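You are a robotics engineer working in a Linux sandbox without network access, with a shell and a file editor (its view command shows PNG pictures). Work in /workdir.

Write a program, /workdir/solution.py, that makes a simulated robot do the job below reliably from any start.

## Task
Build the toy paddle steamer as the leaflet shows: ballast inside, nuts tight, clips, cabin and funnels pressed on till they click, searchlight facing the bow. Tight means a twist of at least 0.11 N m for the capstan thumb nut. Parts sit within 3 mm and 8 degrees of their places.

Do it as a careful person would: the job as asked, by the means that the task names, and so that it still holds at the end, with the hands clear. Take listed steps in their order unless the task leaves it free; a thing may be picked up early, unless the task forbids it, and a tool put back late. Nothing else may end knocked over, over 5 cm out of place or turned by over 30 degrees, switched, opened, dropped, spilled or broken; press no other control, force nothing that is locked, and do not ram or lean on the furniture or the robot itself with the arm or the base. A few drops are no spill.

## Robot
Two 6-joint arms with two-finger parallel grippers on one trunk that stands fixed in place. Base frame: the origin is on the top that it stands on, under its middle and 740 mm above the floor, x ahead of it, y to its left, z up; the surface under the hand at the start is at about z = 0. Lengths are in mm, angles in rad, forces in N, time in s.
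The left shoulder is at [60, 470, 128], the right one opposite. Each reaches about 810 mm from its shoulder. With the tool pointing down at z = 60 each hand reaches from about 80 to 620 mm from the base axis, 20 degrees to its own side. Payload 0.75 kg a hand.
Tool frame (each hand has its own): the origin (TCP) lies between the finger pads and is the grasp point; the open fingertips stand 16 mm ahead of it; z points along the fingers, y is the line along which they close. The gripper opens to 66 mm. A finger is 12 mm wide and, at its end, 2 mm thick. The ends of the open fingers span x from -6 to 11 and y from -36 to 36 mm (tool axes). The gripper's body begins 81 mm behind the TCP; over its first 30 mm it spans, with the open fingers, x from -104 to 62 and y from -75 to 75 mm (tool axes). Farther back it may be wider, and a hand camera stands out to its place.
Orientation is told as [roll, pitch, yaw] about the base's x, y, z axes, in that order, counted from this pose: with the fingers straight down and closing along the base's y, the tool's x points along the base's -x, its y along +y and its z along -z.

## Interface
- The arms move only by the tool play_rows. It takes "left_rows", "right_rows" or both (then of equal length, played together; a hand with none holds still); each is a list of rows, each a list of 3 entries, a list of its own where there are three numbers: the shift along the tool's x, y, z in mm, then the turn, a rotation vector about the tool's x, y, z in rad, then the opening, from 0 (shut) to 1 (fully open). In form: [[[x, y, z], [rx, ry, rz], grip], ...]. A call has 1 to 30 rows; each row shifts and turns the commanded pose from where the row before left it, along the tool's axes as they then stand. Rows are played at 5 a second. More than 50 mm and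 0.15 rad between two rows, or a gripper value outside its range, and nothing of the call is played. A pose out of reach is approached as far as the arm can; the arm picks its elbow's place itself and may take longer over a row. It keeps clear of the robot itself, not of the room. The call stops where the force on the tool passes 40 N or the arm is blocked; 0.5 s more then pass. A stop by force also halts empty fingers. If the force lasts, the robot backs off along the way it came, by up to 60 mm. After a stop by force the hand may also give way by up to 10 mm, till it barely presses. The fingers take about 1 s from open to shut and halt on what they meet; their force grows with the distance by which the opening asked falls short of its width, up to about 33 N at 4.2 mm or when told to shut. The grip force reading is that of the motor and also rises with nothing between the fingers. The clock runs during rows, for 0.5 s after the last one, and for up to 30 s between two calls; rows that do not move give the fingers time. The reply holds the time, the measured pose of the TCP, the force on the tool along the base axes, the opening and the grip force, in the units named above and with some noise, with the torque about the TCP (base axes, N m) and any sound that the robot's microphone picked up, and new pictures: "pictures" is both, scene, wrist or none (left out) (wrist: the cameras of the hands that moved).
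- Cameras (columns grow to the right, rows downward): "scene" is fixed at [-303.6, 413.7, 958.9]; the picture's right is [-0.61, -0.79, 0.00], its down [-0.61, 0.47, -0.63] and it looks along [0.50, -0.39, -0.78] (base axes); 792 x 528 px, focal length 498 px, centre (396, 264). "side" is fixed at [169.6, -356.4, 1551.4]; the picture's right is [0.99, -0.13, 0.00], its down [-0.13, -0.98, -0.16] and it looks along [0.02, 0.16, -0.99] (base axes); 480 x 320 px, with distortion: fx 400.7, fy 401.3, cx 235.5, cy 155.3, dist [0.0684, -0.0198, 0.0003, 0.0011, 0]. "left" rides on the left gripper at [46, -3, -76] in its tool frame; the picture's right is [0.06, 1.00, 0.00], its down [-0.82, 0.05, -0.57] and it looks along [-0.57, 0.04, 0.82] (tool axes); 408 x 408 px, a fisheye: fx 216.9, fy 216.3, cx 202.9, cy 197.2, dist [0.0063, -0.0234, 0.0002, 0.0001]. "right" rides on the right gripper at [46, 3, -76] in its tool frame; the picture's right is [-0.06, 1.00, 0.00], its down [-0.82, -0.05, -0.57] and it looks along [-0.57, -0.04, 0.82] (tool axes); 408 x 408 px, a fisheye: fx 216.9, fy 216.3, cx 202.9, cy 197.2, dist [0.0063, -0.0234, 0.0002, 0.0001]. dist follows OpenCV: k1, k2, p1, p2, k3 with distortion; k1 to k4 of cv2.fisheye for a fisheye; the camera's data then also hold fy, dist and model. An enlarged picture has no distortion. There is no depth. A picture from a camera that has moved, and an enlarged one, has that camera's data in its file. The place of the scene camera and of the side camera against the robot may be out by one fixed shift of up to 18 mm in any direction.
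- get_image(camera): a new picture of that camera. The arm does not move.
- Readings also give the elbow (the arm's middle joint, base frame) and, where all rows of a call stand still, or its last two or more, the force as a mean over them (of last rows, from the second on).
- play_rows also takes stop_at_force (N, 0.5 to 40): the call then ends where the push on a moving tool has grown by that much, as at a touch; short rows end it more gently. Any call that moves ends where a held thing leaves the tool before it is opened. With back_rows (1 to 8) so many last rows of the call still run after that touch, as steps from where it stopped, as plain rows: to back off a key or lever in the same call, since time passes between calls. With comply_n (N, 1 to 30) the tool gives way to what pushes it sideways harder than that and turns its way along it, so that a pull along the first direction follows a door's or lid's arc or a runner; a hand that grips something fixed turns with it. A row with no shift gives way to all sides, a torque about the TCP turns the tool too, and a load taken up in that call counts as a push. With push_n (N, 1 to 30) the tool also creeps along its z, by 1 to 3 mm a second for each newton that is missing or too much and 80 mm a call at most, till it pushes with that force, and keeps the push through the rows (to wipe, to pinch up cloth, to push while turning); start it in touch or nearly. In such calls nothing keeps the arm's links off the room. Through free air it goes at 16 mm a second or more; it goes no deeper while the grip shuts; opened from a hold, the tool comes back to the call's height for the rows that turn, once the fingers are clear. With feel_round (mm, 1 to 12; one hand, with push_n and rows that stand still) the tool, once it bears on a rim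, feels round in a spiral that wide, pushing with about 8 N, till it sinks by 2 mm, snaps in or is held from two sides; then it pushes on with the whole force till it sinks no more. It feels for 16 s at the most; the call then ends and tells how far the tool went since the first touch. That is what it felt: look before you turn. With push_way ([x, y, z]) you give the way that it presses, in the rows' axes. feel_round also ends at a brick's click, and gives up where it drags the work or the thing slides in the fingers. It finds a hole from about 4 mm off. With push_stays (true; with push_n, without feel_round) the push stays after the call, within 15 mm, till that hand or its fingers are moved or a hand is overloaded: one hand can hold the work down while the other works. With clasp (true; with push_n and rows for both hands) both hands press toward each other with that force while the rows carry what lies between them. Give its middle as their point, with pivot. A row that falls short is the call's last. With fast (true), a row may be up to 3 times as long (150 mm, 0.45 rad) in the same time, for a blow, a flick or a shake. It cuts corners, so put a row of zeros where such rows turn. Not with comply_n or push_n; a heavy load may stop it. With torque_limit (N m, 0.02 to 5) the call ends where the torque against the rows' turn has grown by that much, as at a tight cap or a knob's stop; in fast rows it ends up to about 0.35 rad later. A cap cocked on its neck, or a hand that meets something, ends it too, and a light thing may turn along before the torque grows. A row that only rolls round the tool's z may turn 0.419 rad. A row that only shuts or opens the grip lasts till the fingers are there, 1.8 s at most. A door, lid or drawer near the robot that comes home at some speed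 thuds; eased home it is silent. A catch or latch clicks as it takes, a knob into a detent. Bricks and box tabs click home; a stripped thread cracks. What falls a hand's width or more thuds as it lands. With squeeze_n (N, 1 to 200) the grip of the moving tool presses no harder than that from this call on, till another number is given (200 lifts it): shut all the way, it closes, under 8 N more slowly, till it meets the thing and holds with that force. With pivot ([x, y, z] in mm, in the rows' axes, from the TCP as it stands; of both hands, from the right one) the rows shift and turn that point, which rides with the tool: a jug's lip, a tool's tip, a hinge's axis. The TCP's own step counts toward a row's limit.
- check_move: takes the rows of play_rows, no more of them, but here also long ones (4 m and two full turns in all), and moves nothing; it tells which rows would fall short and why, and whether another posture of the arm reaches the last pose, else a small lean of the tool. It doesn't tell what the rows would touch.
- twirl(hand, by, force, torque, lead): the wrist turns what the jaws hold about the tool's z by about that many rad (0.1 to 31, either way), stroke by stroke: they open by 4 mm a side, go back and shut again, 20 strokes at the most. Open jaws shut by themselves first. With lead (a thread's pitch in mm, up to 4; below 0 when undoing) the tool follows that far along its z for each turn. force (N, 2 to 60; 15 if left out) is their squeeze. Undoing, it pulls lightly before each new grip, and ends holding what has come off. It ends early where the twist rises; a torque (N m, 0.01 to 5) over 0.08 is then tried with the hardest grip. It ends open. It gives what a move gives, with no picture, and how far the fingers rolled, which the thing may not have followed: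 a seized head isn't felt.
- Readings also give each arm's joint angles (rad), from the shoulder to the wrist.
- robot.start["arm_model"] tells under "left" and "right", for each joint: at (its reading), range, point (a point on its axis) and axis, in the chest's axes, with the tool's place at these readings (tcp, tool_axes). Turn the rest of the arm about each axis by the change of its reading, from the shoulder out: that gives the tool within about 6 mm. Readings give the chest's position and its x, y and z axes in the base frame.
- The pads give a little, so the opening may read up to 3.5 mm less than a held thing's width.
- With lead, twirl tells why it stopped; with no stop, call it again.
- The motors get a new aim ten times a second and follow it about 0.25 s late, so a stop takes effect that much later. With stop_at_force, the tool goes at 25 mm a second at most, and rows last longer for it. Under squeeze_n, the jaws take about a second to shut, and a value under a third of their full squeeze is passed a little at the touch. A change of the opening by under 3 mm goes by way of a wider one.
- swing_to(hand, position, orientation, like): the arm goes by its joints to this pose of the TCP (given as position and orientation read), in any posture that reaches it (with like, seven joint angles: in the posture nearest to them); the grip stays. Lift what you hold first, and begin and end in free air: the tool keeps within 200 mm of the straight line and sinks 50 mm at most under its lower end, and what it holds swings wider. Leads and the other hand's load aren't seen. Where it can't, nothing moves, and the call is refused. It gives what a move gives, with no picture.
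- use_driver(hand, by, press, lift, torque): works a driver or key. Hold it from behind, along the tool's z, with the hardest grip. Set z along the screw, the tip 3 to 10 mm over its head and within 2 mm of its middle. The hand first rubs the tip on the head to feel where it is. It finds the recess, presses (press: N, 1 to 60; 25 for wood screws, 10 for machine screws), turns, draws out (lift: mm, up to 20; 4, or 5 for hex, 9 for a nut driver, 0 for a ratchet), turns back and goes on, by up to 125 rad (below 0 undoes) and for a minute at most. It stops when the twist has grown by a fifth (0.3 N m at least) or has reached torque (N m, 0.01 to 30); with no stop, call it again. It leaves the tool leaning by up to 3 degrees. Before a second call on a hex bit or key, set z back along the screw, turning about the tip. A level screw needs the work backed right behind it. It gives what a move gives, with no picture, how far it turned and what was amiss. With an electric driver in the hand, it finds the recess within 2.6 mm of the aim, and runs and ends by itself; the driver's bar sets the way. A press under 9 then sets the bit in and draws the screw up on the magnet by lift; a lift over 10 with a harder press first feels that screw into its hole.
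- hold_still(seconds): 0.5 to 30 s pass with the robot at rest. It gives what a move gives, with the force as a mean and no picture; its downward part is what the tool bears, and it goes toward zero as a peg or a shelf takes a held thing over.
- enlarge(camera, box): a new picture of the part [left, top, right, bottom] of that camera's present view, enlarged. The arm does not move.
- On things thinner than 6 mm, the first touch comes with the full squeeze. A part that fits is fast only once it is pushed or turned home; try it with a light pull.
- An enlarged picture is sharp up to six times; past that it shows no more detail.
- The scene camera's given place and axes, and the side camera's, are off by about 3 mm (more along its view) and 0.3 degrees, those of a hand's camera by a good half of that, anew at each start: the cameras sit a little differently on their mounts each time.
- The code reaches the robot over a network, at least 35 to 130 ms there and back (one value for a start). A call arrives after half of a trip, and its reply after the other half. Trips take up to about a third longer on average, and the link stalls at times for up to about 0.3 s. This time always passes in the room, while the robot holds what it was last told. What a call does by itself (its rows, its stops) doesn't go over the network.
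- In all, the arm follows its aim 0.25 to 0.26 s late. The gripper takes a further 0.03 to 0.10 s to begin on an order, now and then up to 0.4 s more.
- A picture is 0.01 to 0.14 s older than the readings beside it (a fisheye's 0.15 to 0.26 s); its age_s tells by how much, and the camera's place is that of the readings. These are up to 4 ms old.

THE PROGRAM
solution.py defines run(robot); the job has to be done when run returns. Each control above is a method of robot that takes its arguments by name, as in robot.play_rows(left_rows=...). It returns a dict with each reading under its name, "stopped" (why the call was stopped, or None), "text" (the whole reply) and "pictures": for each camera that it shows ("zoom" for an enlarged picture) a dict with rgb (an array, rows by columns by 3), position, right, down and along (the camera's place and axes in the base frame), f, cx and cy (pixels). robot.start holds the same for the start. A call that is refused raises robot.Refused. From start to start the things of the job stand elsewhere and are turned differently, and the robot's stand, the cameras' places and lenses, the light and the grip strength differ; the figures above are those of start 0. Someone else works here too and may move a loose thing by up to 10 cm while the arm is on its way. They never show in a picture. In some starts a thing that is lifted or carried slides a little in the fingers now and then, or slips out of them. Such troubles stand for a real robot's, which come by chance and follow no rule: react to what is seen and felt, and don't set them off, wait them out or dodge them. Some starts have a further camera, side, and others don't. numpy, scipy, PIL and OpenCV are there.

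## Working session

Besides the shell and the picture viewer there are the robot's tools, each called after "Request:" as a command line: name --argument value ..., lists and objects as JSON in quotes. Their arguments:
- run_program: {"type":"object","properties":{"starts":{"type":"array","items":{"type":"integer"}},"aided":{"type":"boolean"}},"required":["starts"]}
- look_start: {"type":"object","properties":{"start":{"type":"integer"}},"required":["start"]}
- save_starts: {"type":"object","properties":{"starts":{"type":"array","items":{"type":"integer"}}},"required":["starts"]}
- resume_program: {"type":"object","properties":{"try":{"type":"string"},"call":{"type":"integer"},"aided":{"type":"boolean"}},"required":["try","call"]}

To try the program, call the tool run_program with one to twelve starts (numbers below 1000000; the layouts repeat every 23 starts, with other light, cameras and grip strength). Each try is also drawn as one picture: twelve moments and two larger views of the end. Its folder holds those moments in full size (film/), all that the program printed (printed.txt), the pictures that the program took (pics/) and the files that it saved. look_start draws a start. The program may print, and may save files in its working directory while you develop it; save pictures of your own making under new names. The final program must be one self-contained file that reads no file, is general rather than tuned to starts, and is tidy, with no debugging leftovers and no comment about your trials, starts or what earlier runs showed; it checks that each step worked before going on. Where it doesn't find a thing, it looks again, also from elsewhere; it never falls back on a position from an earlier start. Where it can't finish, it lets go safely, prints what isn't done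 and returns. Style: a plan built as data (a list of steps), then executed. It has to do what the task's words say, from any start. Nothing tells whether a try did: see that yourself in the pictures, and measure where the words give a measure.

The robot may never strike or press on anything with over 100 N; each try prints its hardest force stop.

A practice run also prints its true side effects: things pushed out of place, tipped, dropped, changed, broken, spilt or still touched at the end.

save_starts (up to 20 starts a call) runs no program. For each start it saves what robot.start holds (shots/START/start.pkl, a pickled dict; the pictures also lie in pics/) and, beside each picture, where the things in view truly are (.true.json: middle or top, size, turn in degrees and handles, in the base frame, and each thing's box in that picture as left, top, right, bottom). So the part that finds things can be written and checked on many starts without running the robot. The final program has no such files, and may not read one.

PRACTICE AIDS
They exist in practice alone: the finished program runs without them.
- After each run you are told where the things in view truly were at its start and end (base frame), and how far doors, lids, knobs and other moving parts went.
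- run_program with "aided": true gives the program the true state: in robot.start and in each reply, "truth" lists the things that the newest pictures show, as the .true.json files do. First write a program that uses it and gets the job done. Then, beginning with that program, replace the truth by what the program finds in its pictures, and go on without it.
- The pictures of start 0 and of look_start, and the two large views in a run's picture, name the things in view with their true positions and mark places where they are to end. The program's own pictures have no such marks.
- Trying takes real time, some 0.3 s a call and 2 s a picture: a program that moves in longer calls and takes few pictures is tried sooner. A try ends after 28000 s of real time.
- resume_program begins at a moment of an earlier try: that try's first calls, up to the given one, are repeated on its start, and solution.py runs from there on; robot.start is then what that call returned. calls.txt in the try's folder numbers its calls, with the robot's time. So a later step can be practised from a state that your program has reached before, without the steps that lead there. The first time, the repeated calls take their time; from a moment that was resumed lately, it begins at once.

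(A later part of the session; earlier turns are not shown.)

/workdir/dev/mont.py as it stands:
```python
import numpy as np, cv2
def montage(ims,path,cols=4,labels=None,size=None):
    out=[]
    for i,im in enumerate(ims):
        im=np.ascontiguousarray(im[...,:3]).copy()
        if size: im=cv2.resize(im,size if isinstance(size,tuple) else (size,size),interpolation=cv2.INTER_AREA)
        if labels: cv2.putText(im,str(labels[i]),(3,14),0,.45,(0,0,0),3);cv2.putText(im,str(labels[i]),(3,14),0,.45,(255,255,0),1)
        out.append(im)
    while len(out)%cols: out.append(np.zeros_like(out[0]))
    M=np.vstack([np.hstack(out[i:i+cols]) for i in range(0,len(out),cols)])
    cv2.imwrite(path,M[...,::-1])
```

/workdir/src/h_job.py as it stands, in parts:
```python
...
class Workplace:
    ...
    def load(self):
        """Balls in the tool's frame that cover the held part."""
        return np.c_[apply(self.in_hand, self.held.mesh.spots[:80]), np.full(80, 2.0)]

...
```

```bash
cd /workdir && cat src/g_survey.py src/h_job.py
```

```text
# ---------------------------------------------------------------- survey and calibration

class Calibration:
    """The arms' joint offsets and the hull's pose that best explain what the hands' cameras saw of the hull."""

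    def __init__(self, arms, hull):
        self.arms, self.hull, self.guess = arms, hull, hull.T
        self.sightings, self.unknowns = [], np.zeros(6 * len(arms) + 3)
        self.mounts = {arm: firmness(1.5, 1.5, 0.15, 0.15) for arm in arms}

    def fit_mount(self, arm, view):
        """Where the camera sits on the hand, from the open fingertips in its picture."""
        tips = [(mesh, inv(arm.mount) @ at(y=side * FULL_OPENING / 2)) for mesh, side in zip(FINGERTIPS, (1, -1))]
        view = copy.copy(view)
        view.T = arm.mount
        fit = Fit([view], tips, arm.mount, self.mounts[arm], reach=(4, 3, 2, 1, 0.7))
        if fit.support > 0.8:
            arm.mount = arm.mount @ inv(fit.T) @ arm.mount
            self.mounts[arm] = self.mounts[arm] + fit.information * 0.2

    def add(self, arm, view):
        self.fit_mount(arm, view)
        view.T = arm.camera(view.told + arm.offsets)
        for spread in (0, 4, 8):
            turns = [view.T @ pose(axes=rot([x, y, 0])) @ inv(view.T) for x, y in circle(spread * DEG, 1 + 2 * spread)]
            fit = max((Fit([view], alone(self.hull.mesh), turn @ self.hull.T, firmness(40, 20, 6, 10), screens=view.fingers,
                           reach=(14, 10, 7, 5, 3, 2, 1.5), count=250) for turn in turns), key=lambda fit: fit.support)
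            if fit.support > 0.8:
                break
        if fit.support < 0.7 or fit.seen < 100:
            return False
        lever = np.linalg.inv(np.eye(6) + np.pad(np.cross(np.eye(3), view.T[:3, 3] - fit.T[:3, 3]), ((0, 3), (3, 0))))
        spread = 3 * lever @ np.linalg.inv(fit.information + firmness(40, 20, 6, 10)) @ lever.T
        spread += np.linalg.inv(firmness(0.5, 0.5, 0.15, 0.15))
        self.sightings.append((arm, view.told, inv(fit.T) @ view.T, np.linalg.inv(np.linalg.cholesky(spread))))
        self.solve()
        return True

    def misses(self, unknowns):
        hull = nudged(self.guess, np.r_[unknowns[-3:-1], 0, 0, 0, unknowns[-1]])
        offsets = dict(zip(self.arms, unknowns[:-3].reshape(-1, 6)))
        misses = [weigh @ gap(hull @ camera, arm.camera(told + offsets[arm])) for arm, told, camera, weigh in self.sightings]
        misses = [miss / (1 + np.mean(miss ** 2) / 9) ** 0.25 for miss in misses]
        return np.concatenate(misses + [unknowns / np.r_[np.tile(OFFSET_SPREAD, len(self.arms)), 12, 12, 0.5 * DEG]])

    def solve(self):
        self.unknowns = least_squares(self.misses, self.unknowns, x_scale="jac").x
        self.hull.T = nudged(self.guess, np.r_[self.unknowns[-3:-1], 0, 0, 0, self.unknowns[-1]])
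        for arm, offsets in zip(self.arms, self.unknowns[:-3].reshape(-1, 6)):
            arm.offsets = offsets


# ---------------------------------------------------------------- the job

class Missing(Trouble):
    """A thing is not where it was last seen."""

    def __init__(self, thing):
        super().__init__(f"the {thing.name} is not where it was")
        self.thing = thing


def levelled(T, z=None):
    return at(T[0, 3], T[1, 3], T[2, 3] if z is None else z, yaw_of(T))


def nearest_variant(name, T, like):
    """Pose T, turned to the one of its look-alike yaws that is nearest to another pose's."""
    order, turn = KINDS[name].order, yaw_of(inv(T) @ like)
    return T @ at(yaw=turn - wrap(turn, 2 * PI / order) if order else turn)


class Workplace:
    """The robot at its bench: moves the arms about and keeps track of the things."""

    def __init__(self, robot):
        self.robot, self.bench = robot, Bench()
        self.arms = [Arm(robot, side) for side in ("left", "right")]
        self.scene_shift, self.hull = np.zeros(3), None
        self.held, self.holder, self.in_hand = None, None, None

    # -- moving

    def parking(self, arm):
        return arm.chain.solve(pose(arm.chain.shoulder * [1, 1, 0] + [240, -10 * np.sign(arm.chain.shoulder[1]), 280], DOWNWARD))

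    def park(self, arm):
        if np.abs(arm.q - self.parking(arm)).max() > 0.15:
            self.drive(arm, self.parking(arm))

    def load(self):
        """Balls in the tool's frame that cover the held part."""
        return np.c_[apply(self.in_hand, self.held.mesh.spots[:80]), np.full(80, 2.0)]

    def drive(self, arm, q):
        stopped = arm.follow(self.bench.route(arm, q, self.load() if self.holder is arm else None), rest=2)
        self.check_hold()
        if stopped:
            raise Trouble(f"the {arm.side} arm was stopped: {stopped}")

    def travel(self, arm, q):
        for other in self.arms:
            if other is not arm:
                self.park(other)
        self.drive(arm, q)

    def check_hold(self):
        if self.held and self.holder.width < KINDS[self.held.name].width - 6.5:
            raise Lost(f"the {self.held.name} slipped out of the fingers")

    # -- seeing

    def scene_view(self):
        """The table as the fixed camera sees it, pieced together from enlargements."""
        for arm in self.arms:
            self.park(arm)
        whole = View(self.robot.get_image(camera="scene")["pictures"]["scene"])
        pixels = whole.project(TABLE[4:-12:4, 8:-8:4].reshape(-1, 3) + 20 * UP)
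        rgb, (width, height) = cv2.resize(whole.rgb, None, fx=4, fy=4, interpolation=cv2.INTER_CUBIC), whole.size
        for i, j in np.unique(pixels[whole.shows(pixels)] // (whole.size // 4), axis=0).astype(int):
            box = np.array([i, j, i + 1, j + 1]) * np.tile(whole.size // 4, 2)
            zoom = self.robot.enlarge(camera="scene", box=box.tolist())["pictures"]["zoom"]
            rgb[j * height:(j + 1) * height, i * width:(i + 1) * width] = zoom["rgb"]
        view = View({**zoom, "rgb": rgb, "cx": zoom["cx"] + i * width, "cy": zoom["cy"] + j * height})
        view.T[:3, 3] += self.scene_shift
        view.robot = [(POLE, at())] + [link for arm in self.arms for link in arm.links()]
        view.balance()
        return view

    def survey(self):
        """Find the hull, calibrate the arms on it, then find the parts."""
        scene = self.scene_view()
        for name, middle in (("hull", (300, 0)), ("leaflet", (600, 0))):
            self.bench.things += hunt(scene, name, [], scene.robot, region=(np.array(middle), 220))[:1]
        if not self.bench.named("hull"):
            raise Trouble("the hull is not in sight")
        self.hull = self.bench.named("hull")[0]
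        seen = Fit([scene.crop(self.hull.middle, 210).shrunk(1.5)], alone(self.hull.mesh), self.hull.T,
                   firmness(20, 12, 0.3, 3), screens=scene.robot, reach=(8, 5, 3, 2, 1.5)).T
        self.hull.T, self.hull.place = levelled(seen, 0), at()
        self.calibrate()
        self.scene_shift = self.hull.T[:3, 3] - seen[:3, 3]
        scene.T[:3, 3] += self.scene_shift
        self.bench.things = [self.hull]
        for name, middle in (("leaflet", (600, 0)), ("hull tray", (330, 330)), ("fittings tray", (330, -370))):
            self.bench.things += hunt(scene, name, self.bench.things, scene.robot, region=(np.array(middle), 200))[:1]
        for thing in self.bench.things:
            thing.T, thing.score = levelled(thing.T, 0), 1.0
        for tray in self.bench.named("fittings tray"):
            self.bench.walls = tray.T[:2, 3] + ALCOVE
        self.bench.search(scene, scene.robot)
        self.bench.mark_bare(scene, scene.robot)
        log("scene", view=scene.shrunk(2), things=self.bench.things)  # dev
        self.sweep(self.bench.unexplained(12, 4))
        self.bench.mark_clutter()

    def calibrate(self):
        calibration = Calibration(self.arms, self.hull)
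        for arm in self.arms:
            towards = unit((arm.chain.shoulder - self.hull.T[:3, 3]) * [1, 1, 0])
            options = np.concatenate([self.bench.viewpoints(arm, self.hull.T[:3, 3] + 40 * UP + shift * towards, 230)[0]
                                      for shift in (10, 60)])
            chosen = [options[np.argmin(norm(options - arm.q))]]
            while len(chosen) < 8:
                apart = norm((options[:, None] - np.array(chosen)) * [1, 1, 1, 1, 1, 0.45]).min(axis=1)
                chosen.append(options[np.argmax(apart)])
            woods = []
            for q in sorted(chosen[:5], key=lambda q: q[5]) + chosen[5:]:
                self.travel(arm, q)
                view = arm.look()
                if calibration.add(arm, view):
                    woods.append(view.balance())
                log("calibrate", view=view, side=arm.side, T=self.hull.T, offsets=arm.offsets / DEG, good=len(woods))  # dev
                if len(woods) == 5:
                    break
            if len(woods) < 2:
                raise Trouble(f"the {arm.side} hand's camera does not make out the hull")
            arm.wood = np.median(woods, axis=0)
            if arm is self.arms[-1]:
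                self.park(arm)

    def inspect(self, point, radius=115, names=None):
        """Look down on a place with a hand's camera and search it for parts."""
        options = []
        for arm in self.arms:
            for distance in (290, 240):
                for q, lean in zip(*self.bench.viewpoints(arm, point, distance)):
                    options.append((3 * lean + 0.15 * norm(q - arm.q) + (distance < 290) + 0.001 * norm(point - arm.chain.shoulder),
                                    arm.side, tuple(q), arm))
        if not options:
            return
        *_, q, arm = min(options)
        self.travel(arm, np.array(q))
        view = arm.look(point[None], radius)
        self.bench.search(view, view.fingers, (point, 1.4 * radius), names)
        self.bench.mark_bare(view, view.fingers)
        log("inspect", view=view, side=arm.side, point=point, things=self.bench.things)  # dev

    def sweep(self, cells, until_found=None):
        """Inspect those of these cells that were not seen bare and the parts in doubt, or all until a part is found."""
        reach = np.min([norm(TABLE[..., :2] - arm.chain.shoulder[:2]) for arm in self.arms], axis=0)
        cells = cells & (reach < 700) & (self.bench.to_walls(TABLE) > 40) & (self.bench.to_posts(TABLE) > 10)
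        for leaflet in self.bench.named("leaflet"):
            local = apply(inv(leaflet.T), TABLE)
            cells &= (local[..., 0] < -5) | (np.abs(local[..., 1]) > 220)
        done = np.zeros_like(cells)
        for _ in range(40):
            todo = cells if until_found else cells & ~self.bench.bare
            todo = cv2.morphologyEx(todo.astype(np.uint8), cv2.MORPH_OPEN, np.ones((4, 4))) > 0
            for thing in self.bench.loose():
                todo |= (norm(TABLE[..., :2] - thing.middle[:2]) < 40) & (thing.score < SURE) & (thing.name in self.bench.wanted())
            todo = (todo & ~done).astype(np.float32)
            if not todo.any() or (until_found and until_found not in self.bench.wanted()):
                break
            worth = cv2.GaussianBlur(todo, (0, 0), 12) ** 0.3 - np.min(
                [norm(TABLE - arm.tool[:3, 3]) + 400 * (np.abs(arm.q - self.parking(arm)).max() < 0.15) for arm in self.arms], axis=0) / 2000
            point = TABLE.reshape(-1, 3)[np.argmax(np.where(cv2.GaussianBlur(todo, (0, 0), 8) > 0.002, worth, -9))]
            point = TABLE[(todo > 0) & (norm(TABLE - point) < max(110, norm(TABLE[todo > 0] - point).min() + 20))].mean(axis=0)
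            self.inspect(point)
            done |= norm(TABLE - point) < 112

    def refine(self, view, name, T, screens):
        """A loose part's pose from a close picture: it stands level on its floor unless the picture shows otherwise."""
        mesh, reach = MESHES[name], (4, 2.5, 1.5, 0.8, 0.5)
        floor = floor_level(T[:3, 3], self.bench.things)
        perched = KINDS[name].perch and T[2, 3] > floor + KINDS[name].perch / 2
        fit = Fit([view], alone(mesh), T, firmness(10, 0.8, 0.4, 10), levelled(T, floor + perched * KINDS[name].perch), screens, reach)
        if fit.support < 0.9:
            free = Fit([view], alone(mesh), T, firmness(10, 3, 8, 10), screens=screens, reach=reach)
            if free.support > fit.support + 0.08 and apply(free.T, mesh.points)[:, 2].min() > floor - 4:
                fit = free
        paint, _ = paint_match(view, mesh, fit.T, screens)
        return Thing(name, fit.T, min(fit.support, fit.all_round, 1.0) * (0.4 + 0.6 * paint))

    def locate(self, arm, thing, margin=25):
        """Measure a loose part's pose with a hand's camera."""
        view = arm.look(apply(thing.T, thing.mesh.points), margin)
        others = [other for other in self.bench.things if other is not thing and other.score >= SURE]
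        screens = view.fingers + self.bench.screens([thing])
        guesses = [thing] + hunt(view, thing.name, others, view.fingers, (thing.middle, margin + 10))[:2]
        best = max((self.refine(view, thing.name, guess.T, screens) for guess in guesses), key=lambda found: found.score)
        log("locate", view=view, name=thing.name, T=best.T, score=best.score, moved=gap(thing.T, nearest_variant(thing.name, best.T, thing.T)))  # dev
        if best.score < 0.5:
            raise Missing(thing)
        thing.T, thing.score = nearest_variant(thing.name, best.T, thing.T), max(best.score, thing.score, SURE)

    def find_again(self, name, near=None):
        """Search for a kind of part: near a point, then with the fixed camera, then all over the table."""
        if near is not None:
            self.inspect(near * [1, 1, 0], 135, [name])
        if name in self.bench.wanted():
            scene = self.scene_view()
            self.bench.search(scene, scene.robot, names=[name])
        if name in self.bench.wanted() and not self.bench.likeliest(name):
            self.sweep(np.ones_like(self.bench.bare), name)

    def held_body(self):
        return [(self.held.mesh, self.holder.tool @ self.in_hand)] if self.held else []

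    def see_held(self, view):
        """Measure how the part sits in the fingers; it may have slid."""
        arm, mesh = self.holder, self.held.mesh
        T = arm.tool @ self.in_hand
        pads = arm.tool @ at(3, 0, FINGER_LENGTH - KINDS[self.held.name].deep)
        fits = [Fit([view], alone(mesh), T, firmness_in(pads, T[:3, 3], spreads), screens=view.fingers, reach=reach)
                for spreads, reach in (((0.7, 0.4, 0.5, 0.7, 1.0, 1.5), (1.5, 1, 0.6, 0.4)),
                                       ((5, 0.5, 5, 1.5, 12, 5), (7, 5, 3, 2, 1, 0.6, 0.4)))]
        fit = fits[int(fits[1].support > fits[0].support + 0.08)]
        log("held", view=view, name=self.held.name, T=fit.T, support=[f.support for f in fits], seen=fit.seen, tool=arm.tool, moved=gap(self.in_hand, inv(arm.tool) @ fit.T))  # dev
        if fit.support > 0.4:
            self.in_hand = inv(arm.tool) @ fit.T
        return fit.support

    def move_boat(self, T):
        for thing in self.bench.things:
            if thing.place is not None:
                thing.T = T @ thing.place

    def sight_boat(self, arm):
        """The boat's pose as a hand's camera sees it, or None if too little of it shows."""
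        view = arm.look()
        base = [thing for thing in self.bench.things if thing.place is not None and thing.name in ("hull", "deck", "cabin")]
        fit = Fit([view], [(thing.mesh, thing.place) for thing in base], self.hull.T, firmness(8, 2, 0.35, 2), levelled(self.hull.T, 0),
                  view.fingers + self.held_body() + self.bench.screens(base), reach=(5, 3, 2, 1.2, 0.8), count=600)
        log("boat", view=view, T=fit.T, support=fit.support, seen=fit.seen, moved=gap(self.hull.T, fit.T), things=[t for t in self.bench.things if t.place is not None])  # dev
        return fit.T if fit.support > 0.45 and fit.seen > 60 else None

    def see_boat(self, arm):
        T = self.sight_boat(arm)
        if T is None:
            raise Missing(self.hull)
        self.move_boat(T)

    def peek_at_boat(self, arm, over):
        """Measure the boat's pose from both sides of a tool pose from which the held part hides it."""
        sightings = []
        for side in (1, -1):
            for aside, rise in ((100, 5), (100, 30), (80, 45)):
                T = lifted(over, rise) @ at(y=side * aside)
                q = arm.chain.solve(T)
                if arm.chain.room(q) > 0.05 and self.bench.margins(T, np.r_[hand_balls(FULL_OPENING), self.load()]).min() > 15:
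                    self.travel(arm, q)
                    sightings.append(self.sight_boat(arm))
                    break
        sightings = [T for T in sightings if T is not None]
        if not sightings:
            raise Missing(self.hull)
        self.move_boat(nudged(sightings[0], gap(sightings[0], sightings[-1]) / 2))
```

```bash
cd /workdir && cat dev/logs.py dev/run11.py dev/run16.py dev/sl.sh dev/lg.py dev/ed.py dev/build.py; ls runs | tail -30; ls dev; nproc; free -m
```

```text
import pickle,time,traceback,os,sys
np.set_printoptions(precision=2,suppress=True,linewidth=200)
STATE=dict(calls=0,t=0.0)
def say(*a):
    with open('log.txt','a') as f: print(*a,file=f)
class Counted:
    def __init__(s,robot): s._r=robot
    def __getattr__(s,k):
        v=getattr(s._r,k)
        if not callable(v) or k=='Refused': return v
        def call(**kw):
            STATE['calls']+=1;r=v(**kw);STATE['t']=r.get('time_s',STATE['t'])
            if r.get('stopped'): say('   STOPPED',k,r['stopped'][:150],[(x,r[x]) for x in r if x.endswith(('position','_force','angles')) and x[:5] in('left_','right') and 'grasp' not in x and (x[:4] in str(list(kw)) or x[:4] in str(kw.get('hand')))])
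            extra=[l for l in r.get('text','').splitlines() if k in('play_rows',) and not l.startswith(('left_','right_','time_s','chest','left joints allow','right joints allow','stops so far','stopped in'))]
            if extra: say('   TEXT',' / '.join(extra)[:300])
            return r
        return call
def log(tag,**kw):
    line=' '.join(f'{k}={(np.array(v).round(2).tolist() if isinstance(v,(np.ndarray,list,float,tuple)) else v)}'.replace(', ',',') for k,v in kw.items() if k not in('view','things','T','tool','held'))
    if 'things' in kw: kw['things']=[(t.name,t.T,t.score) for t in kw['things']]
    if 'view' in kw:
        v=kw['view'];kw['view']={k:x for k,x in v.__dict__.items() if k not in('rgb','cache','fingers','robot')}
        kw['view']['fingerT']=[T for _,T in getattr(v,'fingers',[])]
        kw['view']['jpg']=cv2.imencode('.jpg',v.rgb[...,::-1],[cv2.IMWRITE_JPEG_QUALITY,96,cv2.IMWRITE_JPEG_SAMPLING_FACTOR,cv2.IMWRITE_JPEG_SAMPLING_FACTOR_444])[1]
    STATE['n']=STATE.get('n',-1)+1
    say(f"#{STATE['n']} t{STATE['t']:.0f} c{STATE['calls']} {tag} {line}")
    with open('log.pkl','ab') as f: pickle.dump((tag,kw),f)
def save_state(job,k):
    d=dict(arms=[{x:v for x,v in a.__dict__.items() if x in('mount','told_mount','offsets','opening','wood','aim','edges','heading','told','width','force')} for a in job.arms],
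      things=[(t.name,t.T,t.score,t.place,[l for l,x in job.fitted.items() if x is t]) for t in job.bench.things],bare=job.bench.bare,clutter=job.bench.clutter,shift=job.scene_shift,calls=STATE['calls'],step=k)
    pickle.dump(d,open(f'state{k}.pkl','wb'));say(f'== step {k} {PLAN[k].label if k<len(PLAN) else ""} call {STATE["calls"]} t {STATE["t"]:.0f} cpu {time.process_time():.0f}')
def load_state(robot,folder,k):
    import types
    d=pickle.load(open(f'{folder}/state{k}.pkl','rb'));job=Builder(types.SimpleNamespace(start=pickle.load(open(f'{folder}/start.pkl','rb'))));job.robot=robot
    for a,x in zip(job.arms,d['arms']): a.__dict__.update(x);a.robot=robot
    for n,T,s,p,l in d['things']:
        t=Thing(n,T,s);t.place=p;job.bench.things.append(t)
        for x in l: job.fitted[x]=t
    job.bench.bare,job.bench.clutter,job.scene_shift=d['bare'],d['clutter'],d['shift'];job.hull=job.fitted['hull'];STATE['calls']=d['calls']
    return job
def guarded(f):
    def run(robot):
        try: f(robot)
        except Exception as e:
            say(traceback.format_exc());print('FAILED',repr(e)[:150],traceback.extract_tb(e.__traceback__)[-1][1:3])
        print(f'cpu {time.process_time():.0f} mem',__import__('resource').getrusage(0).ru_maxrss//1024)
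    return run
def trace(a):
    with open('trace.pkl','ab') as f: pickle.dump(dict(c=STATE['calls'],t=STATE['t'],side=a.side,told=a.told,aim=getattr(a,'aim',None),edges=np.array(getattr(a,'edges',0)),force=a.force,torque=a.reply.get(a.side+'_wrist_torque'),width=a.width,tool=a.tool,grasp=a.reply.get(a.side+'_grasp_force')),f)
@guarded
def run(robot):
    pickle.dump(dict(robot.start),open('start.pkl','wb'));job=Builder(Counted(robot))
    job.survey();job.fitted['hull']=job.hull
    say([(t.name,t.T[:2,3].round().tolist(),round(t.score,2)) for t in job.bench.things],job.bench.wanted())
    for k,step in enumerate(PLAN):
        save_state(job,k);job.do(step)
    save_state(job,k+1)
@guarded
def run(robot):
    pickle.dump(pickle.load(open('/workdir/runs/014_start5/start.pkl','rb')),open('start.pkl','wb'))
    job=load_state(Counted(robot),'/workdir/runs/014_start5',7);step=PLAN[7]
    job.take(step);arm=job.holder;thing=job.held
    turn=job.best_seat(job.seat_of(step),step.depth+25)
    job.travel(arm,arm.chain.solve(lifted(job.seat_of(step)@turn,step.depth+25)@inv(job.in_hand)))
    mouth=job.enter(step,turn);job.push_home(step,mouth)
    def truth():
        r=job.robot.get_image(camera=arm.side)
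        return [(t['name'][-4:],t['centre'],t['yaw']) for t in r['truth'] if ('capstan' in t['name'] and t['centre'][2]>40) or 'hull' in t['name']]
    def note(tag): say(tag,f"c{STATE['calls']} q6={arm.told[5]:.2f} lag={(arm.aim[5]-arm.told[5])*1000:.0f}",arm.tool[:3,3].round(1),'M',arm.reply[arm.side+'_wrist_torque'][2],'w',arm.width,arm.heard)
    note('start');say(truth())
    squeeze=6;arm.grip(0,squeeze_n=squeeze);high=0;z=50.7
    for stroke in range(12):
        line=[];q0=arm.aim[5];save_state(job,100+stroke)
        if z>46: arm.roll(2.7-arm.aim[5]);note('rolled')
        while arm.aim[5]<2.4:
            arm.roll(.3);M=arm.reply[arm.side+'_wrist_torque'][2];lag=(arm.aim[5]-arm.told[5])*1000
            line.append(f'{M*100:.0f}/{lag:.0f}')
            if abs(M)>.11 or high:
                high+=1;note('high');say(truth())
                if high%3==0:
                    squeeze+=4;say('squeeze',squeeze);arm.grip(0,squeeze_n=squeeze)
                    if squeeze>22: say(*line);return
        say(*line,truth());z=max(z-(arm.aim[5]-q0)/2/PI,44)
        arm.ease();arm.grip(33);arm.roll(-2.7-arm.aim[5])
        thing.T=at(*arm.tool[:2,3],z)
        view=arm.look(apply(thing.T,thing.mesh.points),10)
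        fit=max((Fit([view],alone(thing.mesh),thing.T@at(x,y),firmness(3,.4,.3,10),screens=view.fingers,reach=(2,1.2,.8,.5)) for x,y in np.r_[[[0,0]],circle(2,6)]),key=lambda f:f.support)
        log('nut',view=view,name='nut',T=fit.T,at=fit.T[:3,3],z=z,support=fit.support,tool_at=arm.tool[:3,3])
        arm.settle(pose(np.r_[fit.T[:2,3],z+29.7],arm.tool[:3,:3]),within=1.0)
        arm.grip(0);note('grip')
        if arm.width<15: return
        arm.dip(arm.tool[:3,3],1.0,rest=1)
#!/bin/bash
# sl.sh run start [from-pattern]
grep -v "calibrate\|^  File\|^     \|^    [a-z~^]\|Traceback\|^$" /workdir/runs/$1_start$2/log.txt | sed -e 's/name=//; s/\.0\([], ]\)/\1/g; s/-0\([],]\)/0\1/g; s/ hname=.*//; s/ text=$//' | cut -c1-${W:-200}
exec(open('/workdir/dev/lib.py').read())
def entries(folder):
    out=[]
    with open(f'/workdir/runs/{folder}/log.pkl','rb') as f:
        while True:
            try: out.append(pickle.load(f))
            except (EOFError,pickle.UnpicklingError): return out
def view_of(kw):
    v=View.__new__(View);d=dict(kw['view']);v.rgb=cv2.imdecode(d.pop('jpg'),1)[...,::-1].copy();v.fingers=list(zip(FINGERS,d.pop('fingerT')));v.__dict__.update(d);v.cache={};return v
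def picture(tag,kw,size=None,lines=True):
    v=view_of(kw);k=size/v.size[0]
    im=cv2.resize(v.rgb,None,fx=k,fy=k,interpolation=cv2.INTER_CUBIC if k>1 else cv2.INTER_AREA)
    if not lines: return im
    bodies=[]
    if 'things' in kw: bodies=[(MESHES[n],T) for n,T,s in kw['things']]
    elif 'T' in kw: bodies=[(MESHES[kw.get('name','hull')],kw['T'])]
    held=[(MESHES[kw['hname']],kw['held'])] if 'held' in kw else []
    for b in bodies:
        try: draw(v,[b],v.fingers+held+[x for x in bodies if x is not b and x[0] not in (MESHES['hull tray'],MESHES['fittings tray'])],k,im,count=500)
        except Exception as e: pass
    for b in held: draw(v,[b],v.fingers,k,im,col=(255,0,255),count=500)
    if 'things' in kw and tag in('scene','inspect'):
        for n,T,s in kw['things']:
            u=v.project(T[:3,3])*k
            if np.all(np.abs(u)<5000): cv2.putText(im,f'{n} {s:.2f}',(int(u[0])+8,int(u[1])+18),0,.45,(255,255,0),1,cv2.LINE_AA)
    return im
if __name__=='__main__' and len(sys.argv)>2 and sys.argv[0].endswith('lg.py'):
    # lg.py folder n1 n2 ... | folder:n ...
    n=sum(a.isdigit() for a in sys.argv[1:]);ims=[];folder=None;cache={};lines=True;W=1600
    for a in sys.argv[1:]:
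        if a=='raw': lines=False;continue
        if a.startswith('w='): W=int(a[2:]);continue
        if '_start' in a: folder=a;continue
        if folder not in cache: cache[folder]=entries(folder)
        cols=min(n,{4:2 if W<1300 else 4,5:3,6:3,9:3}.get(n,4));a=max(i for i in range(int(a)+1) if 'view' in cache[folder][i][1]);tag,kw=cache[folder][a];im=picture(tag,kw,min(W//cols,1600 if tag=='scene' else 800),lines=lines)
        cv2.putText(im,f'{folder[:3]}/{folder[9:]} #{a} {tag}',(5,15),0,.5,(255,255,255),1,cv2.LINE_AA);ims.append(im)
    h,w=ims[0].shape[:2]
    ims=[cv2.resize(i,(w,h),interpolation=cv2.INTER_AREA) for i in ims];ims+=[ims[0]*0]*(-len(ims)%cols)
    cv2.imwrite('/workdir/pics/m.png',np.vstack([np.hstack(ims[i:i+cols]) for i in range(0,len(ims),cols)])[...,::-1])
def edit(p,*pairs):
    p='/workdir/'+p;s=open(p).read()
    for a,b in pairs:
        if isinstance(a,tuple):
            i=s.index(a[0]);j=s.index(a[1],i) if a[1] else len(s);s=s[:i]+b+s[j:]
        else:
            assert s.count(a)==1,(p,a,s.count(a));s=s.replace(a,b)
    open(p,'w').write(s)
import sys,glob,re
# usage: build.py final | build.py [extra dev files...]
final=sys.argv[1:]==['final']
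s=''.join(open(f).read() for f in sorted(glob.glob('/workdir/src/*.py')))
if final: s=''.join(l for l in s.splitlines(True) if not l.rstrip().endswith('# dev'))
else: s+=''.join('\n\n'+open(f).read() for f in sys.argv[1:])
compile(s,'solution.py','exec');open('/workdir/solution.py','w').write(s);print(len(s.splitlines()),'lines')
007_start4
007_start5
007_start6
007_start7
007_start8
007_start9
008_start1
009_start0
010_start0
010_start4
011_start0
011_start1
011_start4
012_start0
012_start1
012_start4
013_start0
013_start1
013_start4
014_start0
014_start1
014_start4
014_start5
014_start6
015_start5
016_start5
017_start5
018_start5
019_start5
020_start5
base.py
build.py
bundle.py
c1.py
cal.pkl
cal1.py
cal2.py
cal3.py
cal4.py
cal5.py
cal6.py
cal7.py
cal_0.01.pkl
cal_3.pkl
ed.py
f1.py
fit1.py
fit2.py
fit3.py
fit4.py
fit5.py
fr1.py
kin.py
lg.py
lib.py
logs.py
mont.py
p1.py
params.json
pm.py
run11.py
run15.py
run16.py
run20.py
run7.py
run8.py
s1.py
s2.py
s3.py
sl.sh
sv.py
tj.py
tr.py
2
               total        used        free      shared  buff/cache   available
Mem:            3984         283        3783          13          83        3701
Swap:              0           0           0
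```

```bash
cd /workdir && sed -n 104,128p src/b_models.py; dev/sl.sh 014 5 | sed -n '/== step 0/,$p' | grep -v "held\|boat\|mouth" | cut -c1-170 | head -150
```

```text
TORUS = np.arange(13) * PI / 6 - PI / 2
SQUARE = [rectangle(36, 36), rectangle(30, 30)]
MESHES = {
    "hull": hull_mesh(),
    "deck": deck_mesh(),
    "cabin": cabin_mesh(),
    "paddle wheel": wheel_mesh(),
    "crown": crown_mesh(),
    "searchlight": searchlight_mesh(),
    "ballast": Mesh(block(["steel", "any", "steel"], 80, 30, 0, 16), rounding=1.5),
    "clip": Mesh(block("yellow", 28, 16, 12.4, 16), *[block("yellow", 3.2, 16, 0, 12.4, x) for x in (-12.4, 12.4)],
                 rounding=0.6),
    "life ring": Mesh(lathe("orange or white", np.c_[10.05 + 3.8 * np.cos(TORUS), 3.8 + 3.8 * np.sin(TORUS)], n=32)),
    "nut": Mesh(lathe("black", [(0, 0), (8.7, 0), (8.7, 15), (12, 15), (12, 25), (6, 26.5), (0, 27)])),
    "funnel": Mesh(lathe(["black", "black", "red", "black", "black", "black", "black"],
                         [(0, 0), (8.7, 0), (8.7, 45.3), (8.7, 56), (8.7, 65.5), (5.6, 65.5), (5.6, 74), (0, 74)])),
    "wheelhouse": Mesh(loft("white", (SQUARE[0], 0), (SQUARE[0], 28), (SQUARE[1], 28), (SQUARE[1], 0), (SQUARE[0], 0)),
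                       *[w for k in range(4) for w in windows(2, 15.5, 11, 11, 17, 18, k * PI / 2)], rounding=0.8),
    "roof": Mesh(block("red", 29, 29, 0, 7), block("red", 44, 44, 7, 11), peg("red", 7, 11, 21), rounding=1.2),
    "mast": Mesh(lathe("brown", [(0, 0), (6, 0), (6, 50), (4, 50), (4, 82), (2.5, 82), (2.5, 104), (0, 104)])),
    "basket": Mesh(lathe("green", [(4.5, 0), (13, 0), (13, 14), (11.2, 14), (11.2, 3.3), (4.5, 3.3), (4.5, 0)], n=32)),
    "pennant": Mesh(tube("red", 6, 3, 0, 17.6), prism("red", np.array([[-5.8, 2.4], [-5.8, 16.5], [-29, 9.7]]), -0.6, 0.6,
                                                       place=pose(axes=rot([PI / 2, 0, 0])))),
    "hull tray": tray_mesh(*[block("grey", 40, 3, 4, 9, -62, y) for y in (60, 101)],
== step 0 paddle wheel call 69 t 156 cpu 19
#25 t156 c69 plan paddle wheel cost=0.01 lean=0 yaw=180 side=left at=[41.74,214.77,-7.15] relay=None
#26 t163 c72 locate paddle wheel score=0.69 moved=[0.41,-2.95,3.48,0.01,0.01,-0.01]
#27 t170 c77 close paddle wheel score=0.74 moved=[-0.11,0.59,1.42,0,-0.01,0]
#28 t173 c79 grip paddle wheel width=42.9 miss=[-0.42,-0.26,0.35,0,0,0] shift=[0,0.2,-0.2,0,0,0]
#34 t187 c89 trim tries=2 miss=[0.29,0.13,0,-0.56,-0.2,0.18] above=8.45
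#35 t189 c91 dip paddle wheel aside=[0,0] miss=[-1.99,-1.78,-10.81,2.5,1.64,0.07]
#36 t191 c92 press newtons=1.5 left=-0.49 force=[2.08,-2.52,7.35] heard=
#38 t196 c98 seat paddle wheel support=0.83 seen=114 miss=[-0.31,-0.15,-2.91,-0.27,-2.41,0.1]
== step 1 ballast call 98 t 196 cpu 20
#39 t196 c98 plan ballast cost=1.17 lean=0 yaw=180 side=left at=[332.22,268.41,2.55] relay=None
#40 t200 c100 locate ballast score=0.93 moved=[0.31,1.57,0.64,0.01,0.02,0]
#41 t204 c103 close ballast score=0.89 moved=[-0.51,-0.1,0.2,-0.03,0,-0.01]
#42 t210 c107 grip ballast width=29.6 miss=[0.94,-0.14,-0.22,0,0,0] shift=[-0.1,-0.1,-0.1,0,0,0]
#48 t222 c116 trim tries=1 miss=[-0.12,-0.28,0,-0.54,-0.82,0] above=-0.94
#49 t224 c118 dip ballast aside=[0,0] miss=[-0.26,-0.35,-3.2,0.83,1.04,-0.01]
#50 t226 c119 press newtons=1.5 left=0.7 force=[3.28,-8.1,10.38] heard=
#52 t232 c125 seat ballast support=0.96 seen=350 miss=[-1.22,-0.46,-1.62,0.43,3.33,-0.16]
== step 2 port clip call 125 t 232 cpu 20
#53 t232 c125 plan clip cost=0.06 lean=0 yaw=90 side=left at=[425.72,78.63,-1.73] relay=None
#54 t235 c127 locate clip score=0.85 moved=[-0.96,0.8,-0.31,0.02,-0.04,0.01]
#55 t240 c131 close clip score=0.91 moved=[-0.47,0.1,0.23,-0.01,0,0]
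#56 t246 c135 grip clip width=26.7 miss=[1.02,-0.62,0.84,0,0,0] shift=[-0.2,0.2,-0.81,0,0,0]
#62 t260 c144 trim tries=2 miss=[0.02,-0.14,0,-0.03,0.27,0.01] above=9.18
#63 t262 c146 dip clip aside=[0,0] miss=[-1.29,0.87,-11,1.87,1.38,-0.09]
   TEXT heard: snap
#64 t264 c147 press newtons=3 left=-0.89 force=[0.42,-1.51,15.12] heard=heard: snap
#66 t270 c153 seat clip support=0.97 seen=209 miss=[0.13,0.23,-1.14,-4.42,-0.14,-0.26]
== step 3 starboard clip call 153 t 270 cpu 21
#67 t270 c153 plan clip cost=0.09 lean=0 yaw=90 side=left at=[184.87,46.78,-2.24] relay=None
#68 t277 c155 locate clip score=0.82 moved=[-1.86,2.01,0.67,-0.03,0.03,-0.02]
#69 t282 c159 close clip score=0.93 moved=[-0.21,0.09,0.33,0,0,0]
#70 t285 c161 grip clip width=26.8 miss=[-0.01,-0.49,-0.5,0,0,0] shift=[-0.59,-0.7,-0.22,0,0,0]
#76 t304 c173 trim tries=5 miss=[-0.12,0.09,0,0.49,-0.74,0.2] above=5.67
#77 t306 c175 dip clip aside=[0,0] miss=[-0.61,1.29,-8.5,1.25,1.79,0.27]
   TEXT heard: snap
#78 t308 c176 press newtons=3 left=-0.88 force=[1.11,-2.78,5.38] heard=heard: snap
#80 t313 c182 seat clip support=0.96 seen=195 miss=[-0.04,0.45,-1.05,-4.26,-0.14,0.27]
== step 4 deck call 182 t 313 cpu 22
#81 t313 c182 plan deck cost=0.57 lean=-10 yaw=0 side=left at=[418.21,328.38,3.95] relay=None
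#82 t318 c184 locate deck score=0.81 moved=[2.33,0.3,-0.22,0,0,-0.01]
#83 t323 c187 close deck score=0.72 moved=[-0.71,0.07,-0.27,0,0,0]
#84 t329 c191 grip deck width=46 miss=[0.01,0.19,0.25,0,0,0] shift=[-0.5,0.92,-0.1,0,0,0]
#90 t351 c205 trim tries=4 miss=[-0.07,0.29,0,1.25,0.46,0.1] above=7.72
#91 t353 c207 dip deck aside=[0,0] miss=[-0.15,-0.44,-5.15,-0.09,0.08,0.03]
#92 t357 c209 press newtons=1.5 left=0.19 force=[-0.19,0.61,6.43] heard=
#94 t362 c215 seat deck support=0.83 seen=303 miss=[-0.38,0.25,-0.4,0.24,-0.27,0.14]
== step 5 port life ring call 215 t 362 cpu 23
#95 t362 c215 plan life ring cost=0.98 lean=-10 yaw=45 side=right at=[245.47,-270.32,10.82] relay=None
#96 t371 c218 locate life ring score=0.95 moved=[-2.1,0.32,1.4,0.01,0,0]
#97 t374 c221 close life ring score=0.91 moved=[0.34,0.05,-0.24,0,0,0]
#98 t377 c223 grip life ring width=26.9 miss=[-0.96,-0.09,0.08,0,0,0] shift=[-0.11,-0.49,-1.27,0,0,0]
#104 t399 c239 trim tries=6 miss=[0.36,-0.17,0,-0.44,-0.26,-0.12] above=10.09
#105 t402 c241 dip life ring aside=[0,0] miss=[-1.8,-0.4,-9.05,-0.93,1.16,0.08]
#106 t404 c242 press newtons=1.5 left=2.65 force=[4.58,7.89,9.26] heard=
#108 t409 c248 seat life ring support=1.02 seen=303 miss=[-0.28,-0.58,1.72,0.31,0.48,0.4]
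== step 6 starboard life ring call 248 t 409 cpu 24
#109 t409 c248 plan life ring cost=0.32 lean=0 yaw=30 side=right at=[245.49,-334.31,10.85] relay=None
#110 t415 c250 locate life ring score=0.97 moved=[-2.1,1.21,1.04,0,0,0]
#111 t418 c253 close life ring score=0.92 moved=[-0.1,-0.07,0.19,0,0,0.02]
#112 t421 c255 grip life ring width=26.2 miss=[0.27,0.18,-0.03,0,0,0] shift=[-0.3,0.1,-0.19,0,0,0]
#118 t437 c267 trim tries=4 miss=[-0.08,0.2,0,-0.65,0.01,0.05] above=11.39
#119 t440 c269 dip life ring aside=[0,0] miss=[-1.13,-0.51,-7.28,-1.27,0.72,-0.06]
#120 t443 c271 press newtons=1.5 left=2.66 force=[-2.46,-4.59,4.37] heard=
#122 t449 c277 seat life ring support=1.01 seen=309 miss=[-0.14,-0.14,2.31,1.06,-0.04,1.36]
== step 7 stern nut call 277 t 449 cpu 25
#123 t449 c277 plan nut cost=0 lean=0 yaw=345 side=left at=[546.73,308.89,0.13] relay=None
#124 t458 c280 locate nut score=0.92 moved=[1.09,0.42,0.09,0.01,0,0]
#125 t463 c284 close nut score=0.91 moved=[0.02,-0.08,0.04,0,0,-0.04]
#126 t466 c286 grip nut width=22.6 miss=[0.07,0.25,0.73,0,0,0] shift=[-0.2,-0.01,-0.79,0,0,-0.01]
#132 t485 c300 trim tries=6 miss=[-0.19,-0.7,0,-0.11,-0.03,-0.09] above=1.59
#133 t487 c302 dip nut aside=[0,0] miss=[-1.28,0.1,-6.24,0.84,0.49,-0.2]
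#134 t489 c303 press newtons=1.5 left=7.15 force=[2.38,-5.68,8.83] heard=
   STOPPED twirl the arm has no room for the strokes [('left_position', [317.4, 44.6, 87.9]), ('left_force', [1.5, -3, 0.3]), ('left_joint angles', [1.028, 0.548, 0, 1.24
#135 t541 c305 twirl text=time_s: 540.7
left_position: [317.4,44.6,87.9]
left_orientation: [-0.007,-0.012,2.456]
left_force: [1.5,-3,0.3]
left_wrist_torque: [0.1,-0.03,0.01]
left_gripper_width: 22.7
left_grasp_force: 13.1
left_joint angles: [1.028,0.548,0,1.243,-0.002,1.365,-2.8]
left_elbow: [169.1,292.9,352.1]
right_position: [299.3,-455.3,292.3]
right_orientation: [0.035,-0.056,-0.057]
right_force: [0.4,0,-0.2]
right_wrist_torque: [0.02,0.01,-0.03]
right_gripper_width: 66.0
right_grasp_force: 0.1
right_joint angles: [0.037,-0.41,0,1.763,0.03,1.73,0.099]
right_elbow: [-4.2,-475.4,425.9]
chest position: [0.2,0,128.1]
chest axes: [[1,0,0],[0,1,0],[0,0,1]]
fingers rolled: 5.236
strokes: 7
stopped: the arm has no room for the strokes z=89.12
#137 t546 c311 seat nut support=0.89 seen=251 miss=[-1.41,-0.52,9.26,-1.72,11.79,0.82]
== step 8 bow nut call 311 t 546 cpu 26
#138 t546 c311 plan nut cost=8 lean=0 yaw=315 side=left at=[228.22,130.12,-0.23] relay=[190,0,0]
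#139 t554 c313 locate nut score=0.89 moved=[0.36,0.93,1,-0.01,-0.01,0]
#140 t559 c317 close nut score=0.83 moved=[-0.19,0.11,-0.24,0.01,0,-0.04]
#141 t563 c319 grip nut width=22.1 miss=[0.11,0.38,0.08,0,0,0] shift=[0.2,-0.2,-0.21,0,0,0]
#143 t572 c324 down nut z=0.67
#144 t576 c327 plan nut cost=0 lean=0 yaw=105 side=right at=[189.64,1.61,0] relay=None
#145 t586 c330 locate nut score=0.93 moved=[1.59,-2.29,0.83,0,0,0]
#146 t591 c334 close nut score=0.89 moved=[-0.08,-0.47,-0.19,-0.01,0,0.09]
#147 t595 c336 grip nut width=22.1 miss=[0.07,0.85,0.26,0,-0.01,0] shift=[-0.2,0.9,0.09,0,0,0]
#153 t610 c348 trim tries=5 miss=[-0.24,0.21,0,-0.27,0.09,0.37] above=4.74
#154 t613 c350 dip nut aside=[0,0] miss=[-1.67,0.54,-5.4,-0.74,0.57,-0.42]
#155 t615 c351 press newtons=1.5 left=8.1 force=[4.15,6.06,9.81] heard=
#156 t679 c353 twirl text=time_s: 679.0
left_position: [300.7,460.5,282.3]
left_orientation: [-0.022,-0.038,-0.023]
left_force: [0.9,-0.1,0.1]
left_mean force: [0.36,0.02,0.33]
left_wrist_torque: [0.04,0.01,0.01]
left_gripper_width: 41.1
left_grasp_force: 0.2
left_joint angles: [0.019,-0.4,0,1.789,0.023,1.716,-0.002]
left_elbow: [-0.1,471.3,428.6]
right_position: [320.1,-110.6,70.8]
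right_orientation: [-0.042,0.004,-1.639]
right_force: [1.7,3.1,1.9]
right_mean force: [2.23,3.18,2.94]
right_wrist_torque: [-0.13,0.15,0.01]
right_gripper_width: 66.0
right_grasp_force: 0.1
right_joint angles: [0.929,0.391,0,1.564,0.04,1.206,2.552]
right_elbow: [162.5,-333.8,381.9]
chest position: [0.2,0,128.1]
chest axes: [[1,0,0],[0,1,0],[0,0,1]]
fingers rolled: 4.538
strokes: 4 z=75.01
   STOPPED twirl the grip shut on nothing [('right_position', [317.6, -108.2, 70.2]), ('right_force', [1.7, 3.7, 2.1]), ('right_joint angles', [0.934, 0.394, 0, 1.562, 0.
#157 t722 c355 twirl text=time_s: 722.1
left_position: [300.6,460.5,282.5]
left_orientation: [-0.022,-0.038,-0.023]
left_force: [0.2,-0.2,0.4]
left_mean force: [0.08,-0.08,-0.02]
left_wrist_torque: [-0.01,0,-0.01]
left_gripper_width: 41.1
left_grasp_force: 0.1
left_joint angles: [0.019,-0.4,0,1.789,0.023,1.716,0]
left_elbow: [-0.1,471.3,428.6]
right_position: [317.6,-108.2,70.2]
right_orientation: [-0.044,-0.014,-2.042]
right_force: [1.7,3.7,2.1]
right_mean force: [2.63,3.46,1.98]
right_wrist_torque: [-0.17,0.05,-0.01]
right_gripper_width: 0.0
```

```bash
cd /workdir && ls runs/014_start5 runs/020_start5; cat dev/lib.py; python3 -c "
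import json,glob
f=sorted(glob.glob('shots/5/pics/*.true.json'));print(f)
d=json.load(open(f[0]))
print(type(d)); 
for t in (d if isinstance(d,list) else d['things']): print({k:v for k,v in t.items() if k not in('box',)})
" | cut -c1-260 | head -50
```

```text
runs/014_start5:
calls.txt
film.png
log.pkl
log.txt
printed.txt
solution.py
start.pkl
state0.pkl
state1.pkl
state10.pkl
state11.pkl
state12.pkl
state13.pkl
state14.pkl
state15.pkl
state16.pkl
state17.pkl
state18.pkl
state19.pkl
state2.pkl
state20.pkl
state3.pkl
state4.pkl
state5.pkl
state6.pkl
state7.pkl
state8.pkl
state9.pkl
trace.pkl

runs/020_start5:
calls.txt
film
film.png
log.txt
out.pkl
pics
printed.txt
solution.py
start.pkl
trace.pkl
import sys,pickle,json,glob,os
sys.path.insert(0,'/workdir/dev')
for _f in sorted(glob.glob('/workdir/src/*.py')): exec(compile(open(_f).read(),_f,'exec'))
from mont import montage
log=trace=lambda *a,**k:None
np.set_printoptions(precision=2,suppress=True,linewidth=170)
def loadpic(path):
    d=json.load(open(path.replace('.png','.json')));d['rgb']=cv2.imread(path)[...,::-1].copy();return View(d)
def draw(view,bodies,screens=(),k=1,im=None,col=(0,255,0),count=900):
    if im is None: im=cv2.resize(np.ascontiguousarray(view.rgb),None,fx=k,fy=k,interpolation=cv2.INTER_CUBIC)
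    o=Outline(view,bodies,screens,count)
    for u,v in (o.pixels+.5)*k-.5:
        u=int(round(u));v=int(round(v))
        if 0<=v<im.shape[0] and 0<=u<im.shape[1]: im[v,u]=col
    return im
def ortho(view,T,x0,x1,y0,y1,z,res=.25,grid=10):
    X,Y=np.meshgrid(np.arange(x0,x1,res),np.arange(y1,y0,-res))
    uv=view.project(apply(T,np.stack([X,Y,np.full_like(X,z)],-1))).astype(np.float32)
    im=cv2.remap(np.ascontiguousarray(view.rgb),uv[...,0],uv[...,1],cv2.INTER_CUBIC)
    if grid:
        for x in range(int(np.ceil(x0/grid))*grid,int(x1),grid):
            for y in range(int(np.ceil((y0+1)/grid))*grid,int(y1),grid):
                cv2.circle(im,(int((x-x0)/res),int((y1-y)/res)),1 if (x%50 or y%50) else 3,(255,255,255),-1)
    return im
['shots/5/pics/000_left.true.json', 'shots/5/pics/000_right.true.json', 'shots/5/pics/000_scene.true.json', 'shots/5/pics/000_side.true.json']
<class 'dict'>
{'name': 'toy boat hull', 'centre': [325.0, -25.0, 29.0], 'size': [340.0, 110.0, 58.0], 'yaw': -90.0, 'tilt': 0, 'foot_top_z': [0.0, 58.0]}
{'name': 'ballast weight', 'centre': [337.0, 271.0, 12.0], 'size': [80.0, 30.0, 16.0], 'yaw': -88.0, 'tilt': 0, 'foot_top_z': [4.0, 20.0]}
{'name': 'paddle wheel', 'centre': [48.0, 215.0, 29.0], 'size': [58.0, 108.0, 58.0], 'yaw': -88.0, 'tilt': 0, 'foot_top_z': [0.0, 58.0]}
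{'name': 'boat deck', 'centre': [425.0, 330.0, 15.0], 'size': [254.0, 104.0, 22.0], 'yaw': -88.0, 'tilt': 0, 'foot_top_z': [4.0, 26.0]}
{'name': 'life ring', 'centre': [250.0, -267.0, 15.0], 'size': [28.0, 28.0, 8.0], 'yaw': -90.0, 'tilt': 0, 'foot_top_z': [11.0, 19.0]}
{'name': 'life ring', 'centre': [250.0, -331.0, 15.0], 'size': [28.0, 28.0, 8.0], 'yaw': -90.0, 'tilt': 0, 'foot_top_z': [11.0, 19.0]}
{'name': 'wheelhouse', 'centre': [466.0, -120.0, 14.0], 'size': [36.0, 36.0, 28.0], 'yaw': -164.0, 'tilt': 0, 'foot_top_z': [0.0, 28.0]}
{'name': 'wheelhouse roof', 'centre': [626.0, -360.0, 11.0], 'size': [44.0, 44.0, 21.0], 'yaw': 108.0, 'tilt': 0, 'foot_top_z': [0.0, 21.0]}
{'name': 'searchlight', 'centre': [288.0, -435.0, 20.0], 'size': [21.0, 21.0, 31.0], 'yaw': 83.0, 'tilt': 0, 'foot_top_z': [4.0, 35.0]}
{'name': 'funnel crown', 'centre': [361.0, -528.0, 7.0], 'size': [25.0, 25.0, 13.0], 'yaw': -90.0, 'tilt': 0, 'foot_top_z': [0.0, 13.0]}
{'name': 'funnel crown', 'centre': [462.0, -63.0, 7.0], 'size': [25.0, 25.0, 13.0], 'yaw': -66.0, 'tilt': 0, 'foot_top_z': [0.0, 13.0]}
{'name': 'mast', 'centre': [390.0, -459.0, 56.0], 'size': [12.0, 12.0, 104.0], 'yaw': -90.0, 'tilt': 0, 'foot_top_z': [4.0, 108.0]}
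{'name': 'lookout basket', 'centre': [638.0, -267.0, 7.0], 'size': [26.0, 26.0, 14.0], 'yaw': -85.0, 'tilt': 0, 'foot_top_z': [0.0, 14.0]}
{'name': 'pennant', 'centre': [268.0, -544.0, 9.0], 'size': [36.0, 12.0, 18.0], 'yaw': -163.0, 'tilt': 0, 'foot_top_z': [0.0, 18.0]}
{'name': 'bearing clip', 'centre': [430.0, 81.0, 8.0], 'size': [28.0, 16.0, 16.0], 'yaw': -21.0, 'tilt': 0, 'foot_top_z': [0.0, 16.0]}
{'name': 'bearing clip', 'centre': [189.0, 50.0, 8.0], 'size': [28.0, 16.0, 16.0], 'yaw': 112.0, 'tilt': 0, 'foot_top_z': [0.0, 16.0]}
```

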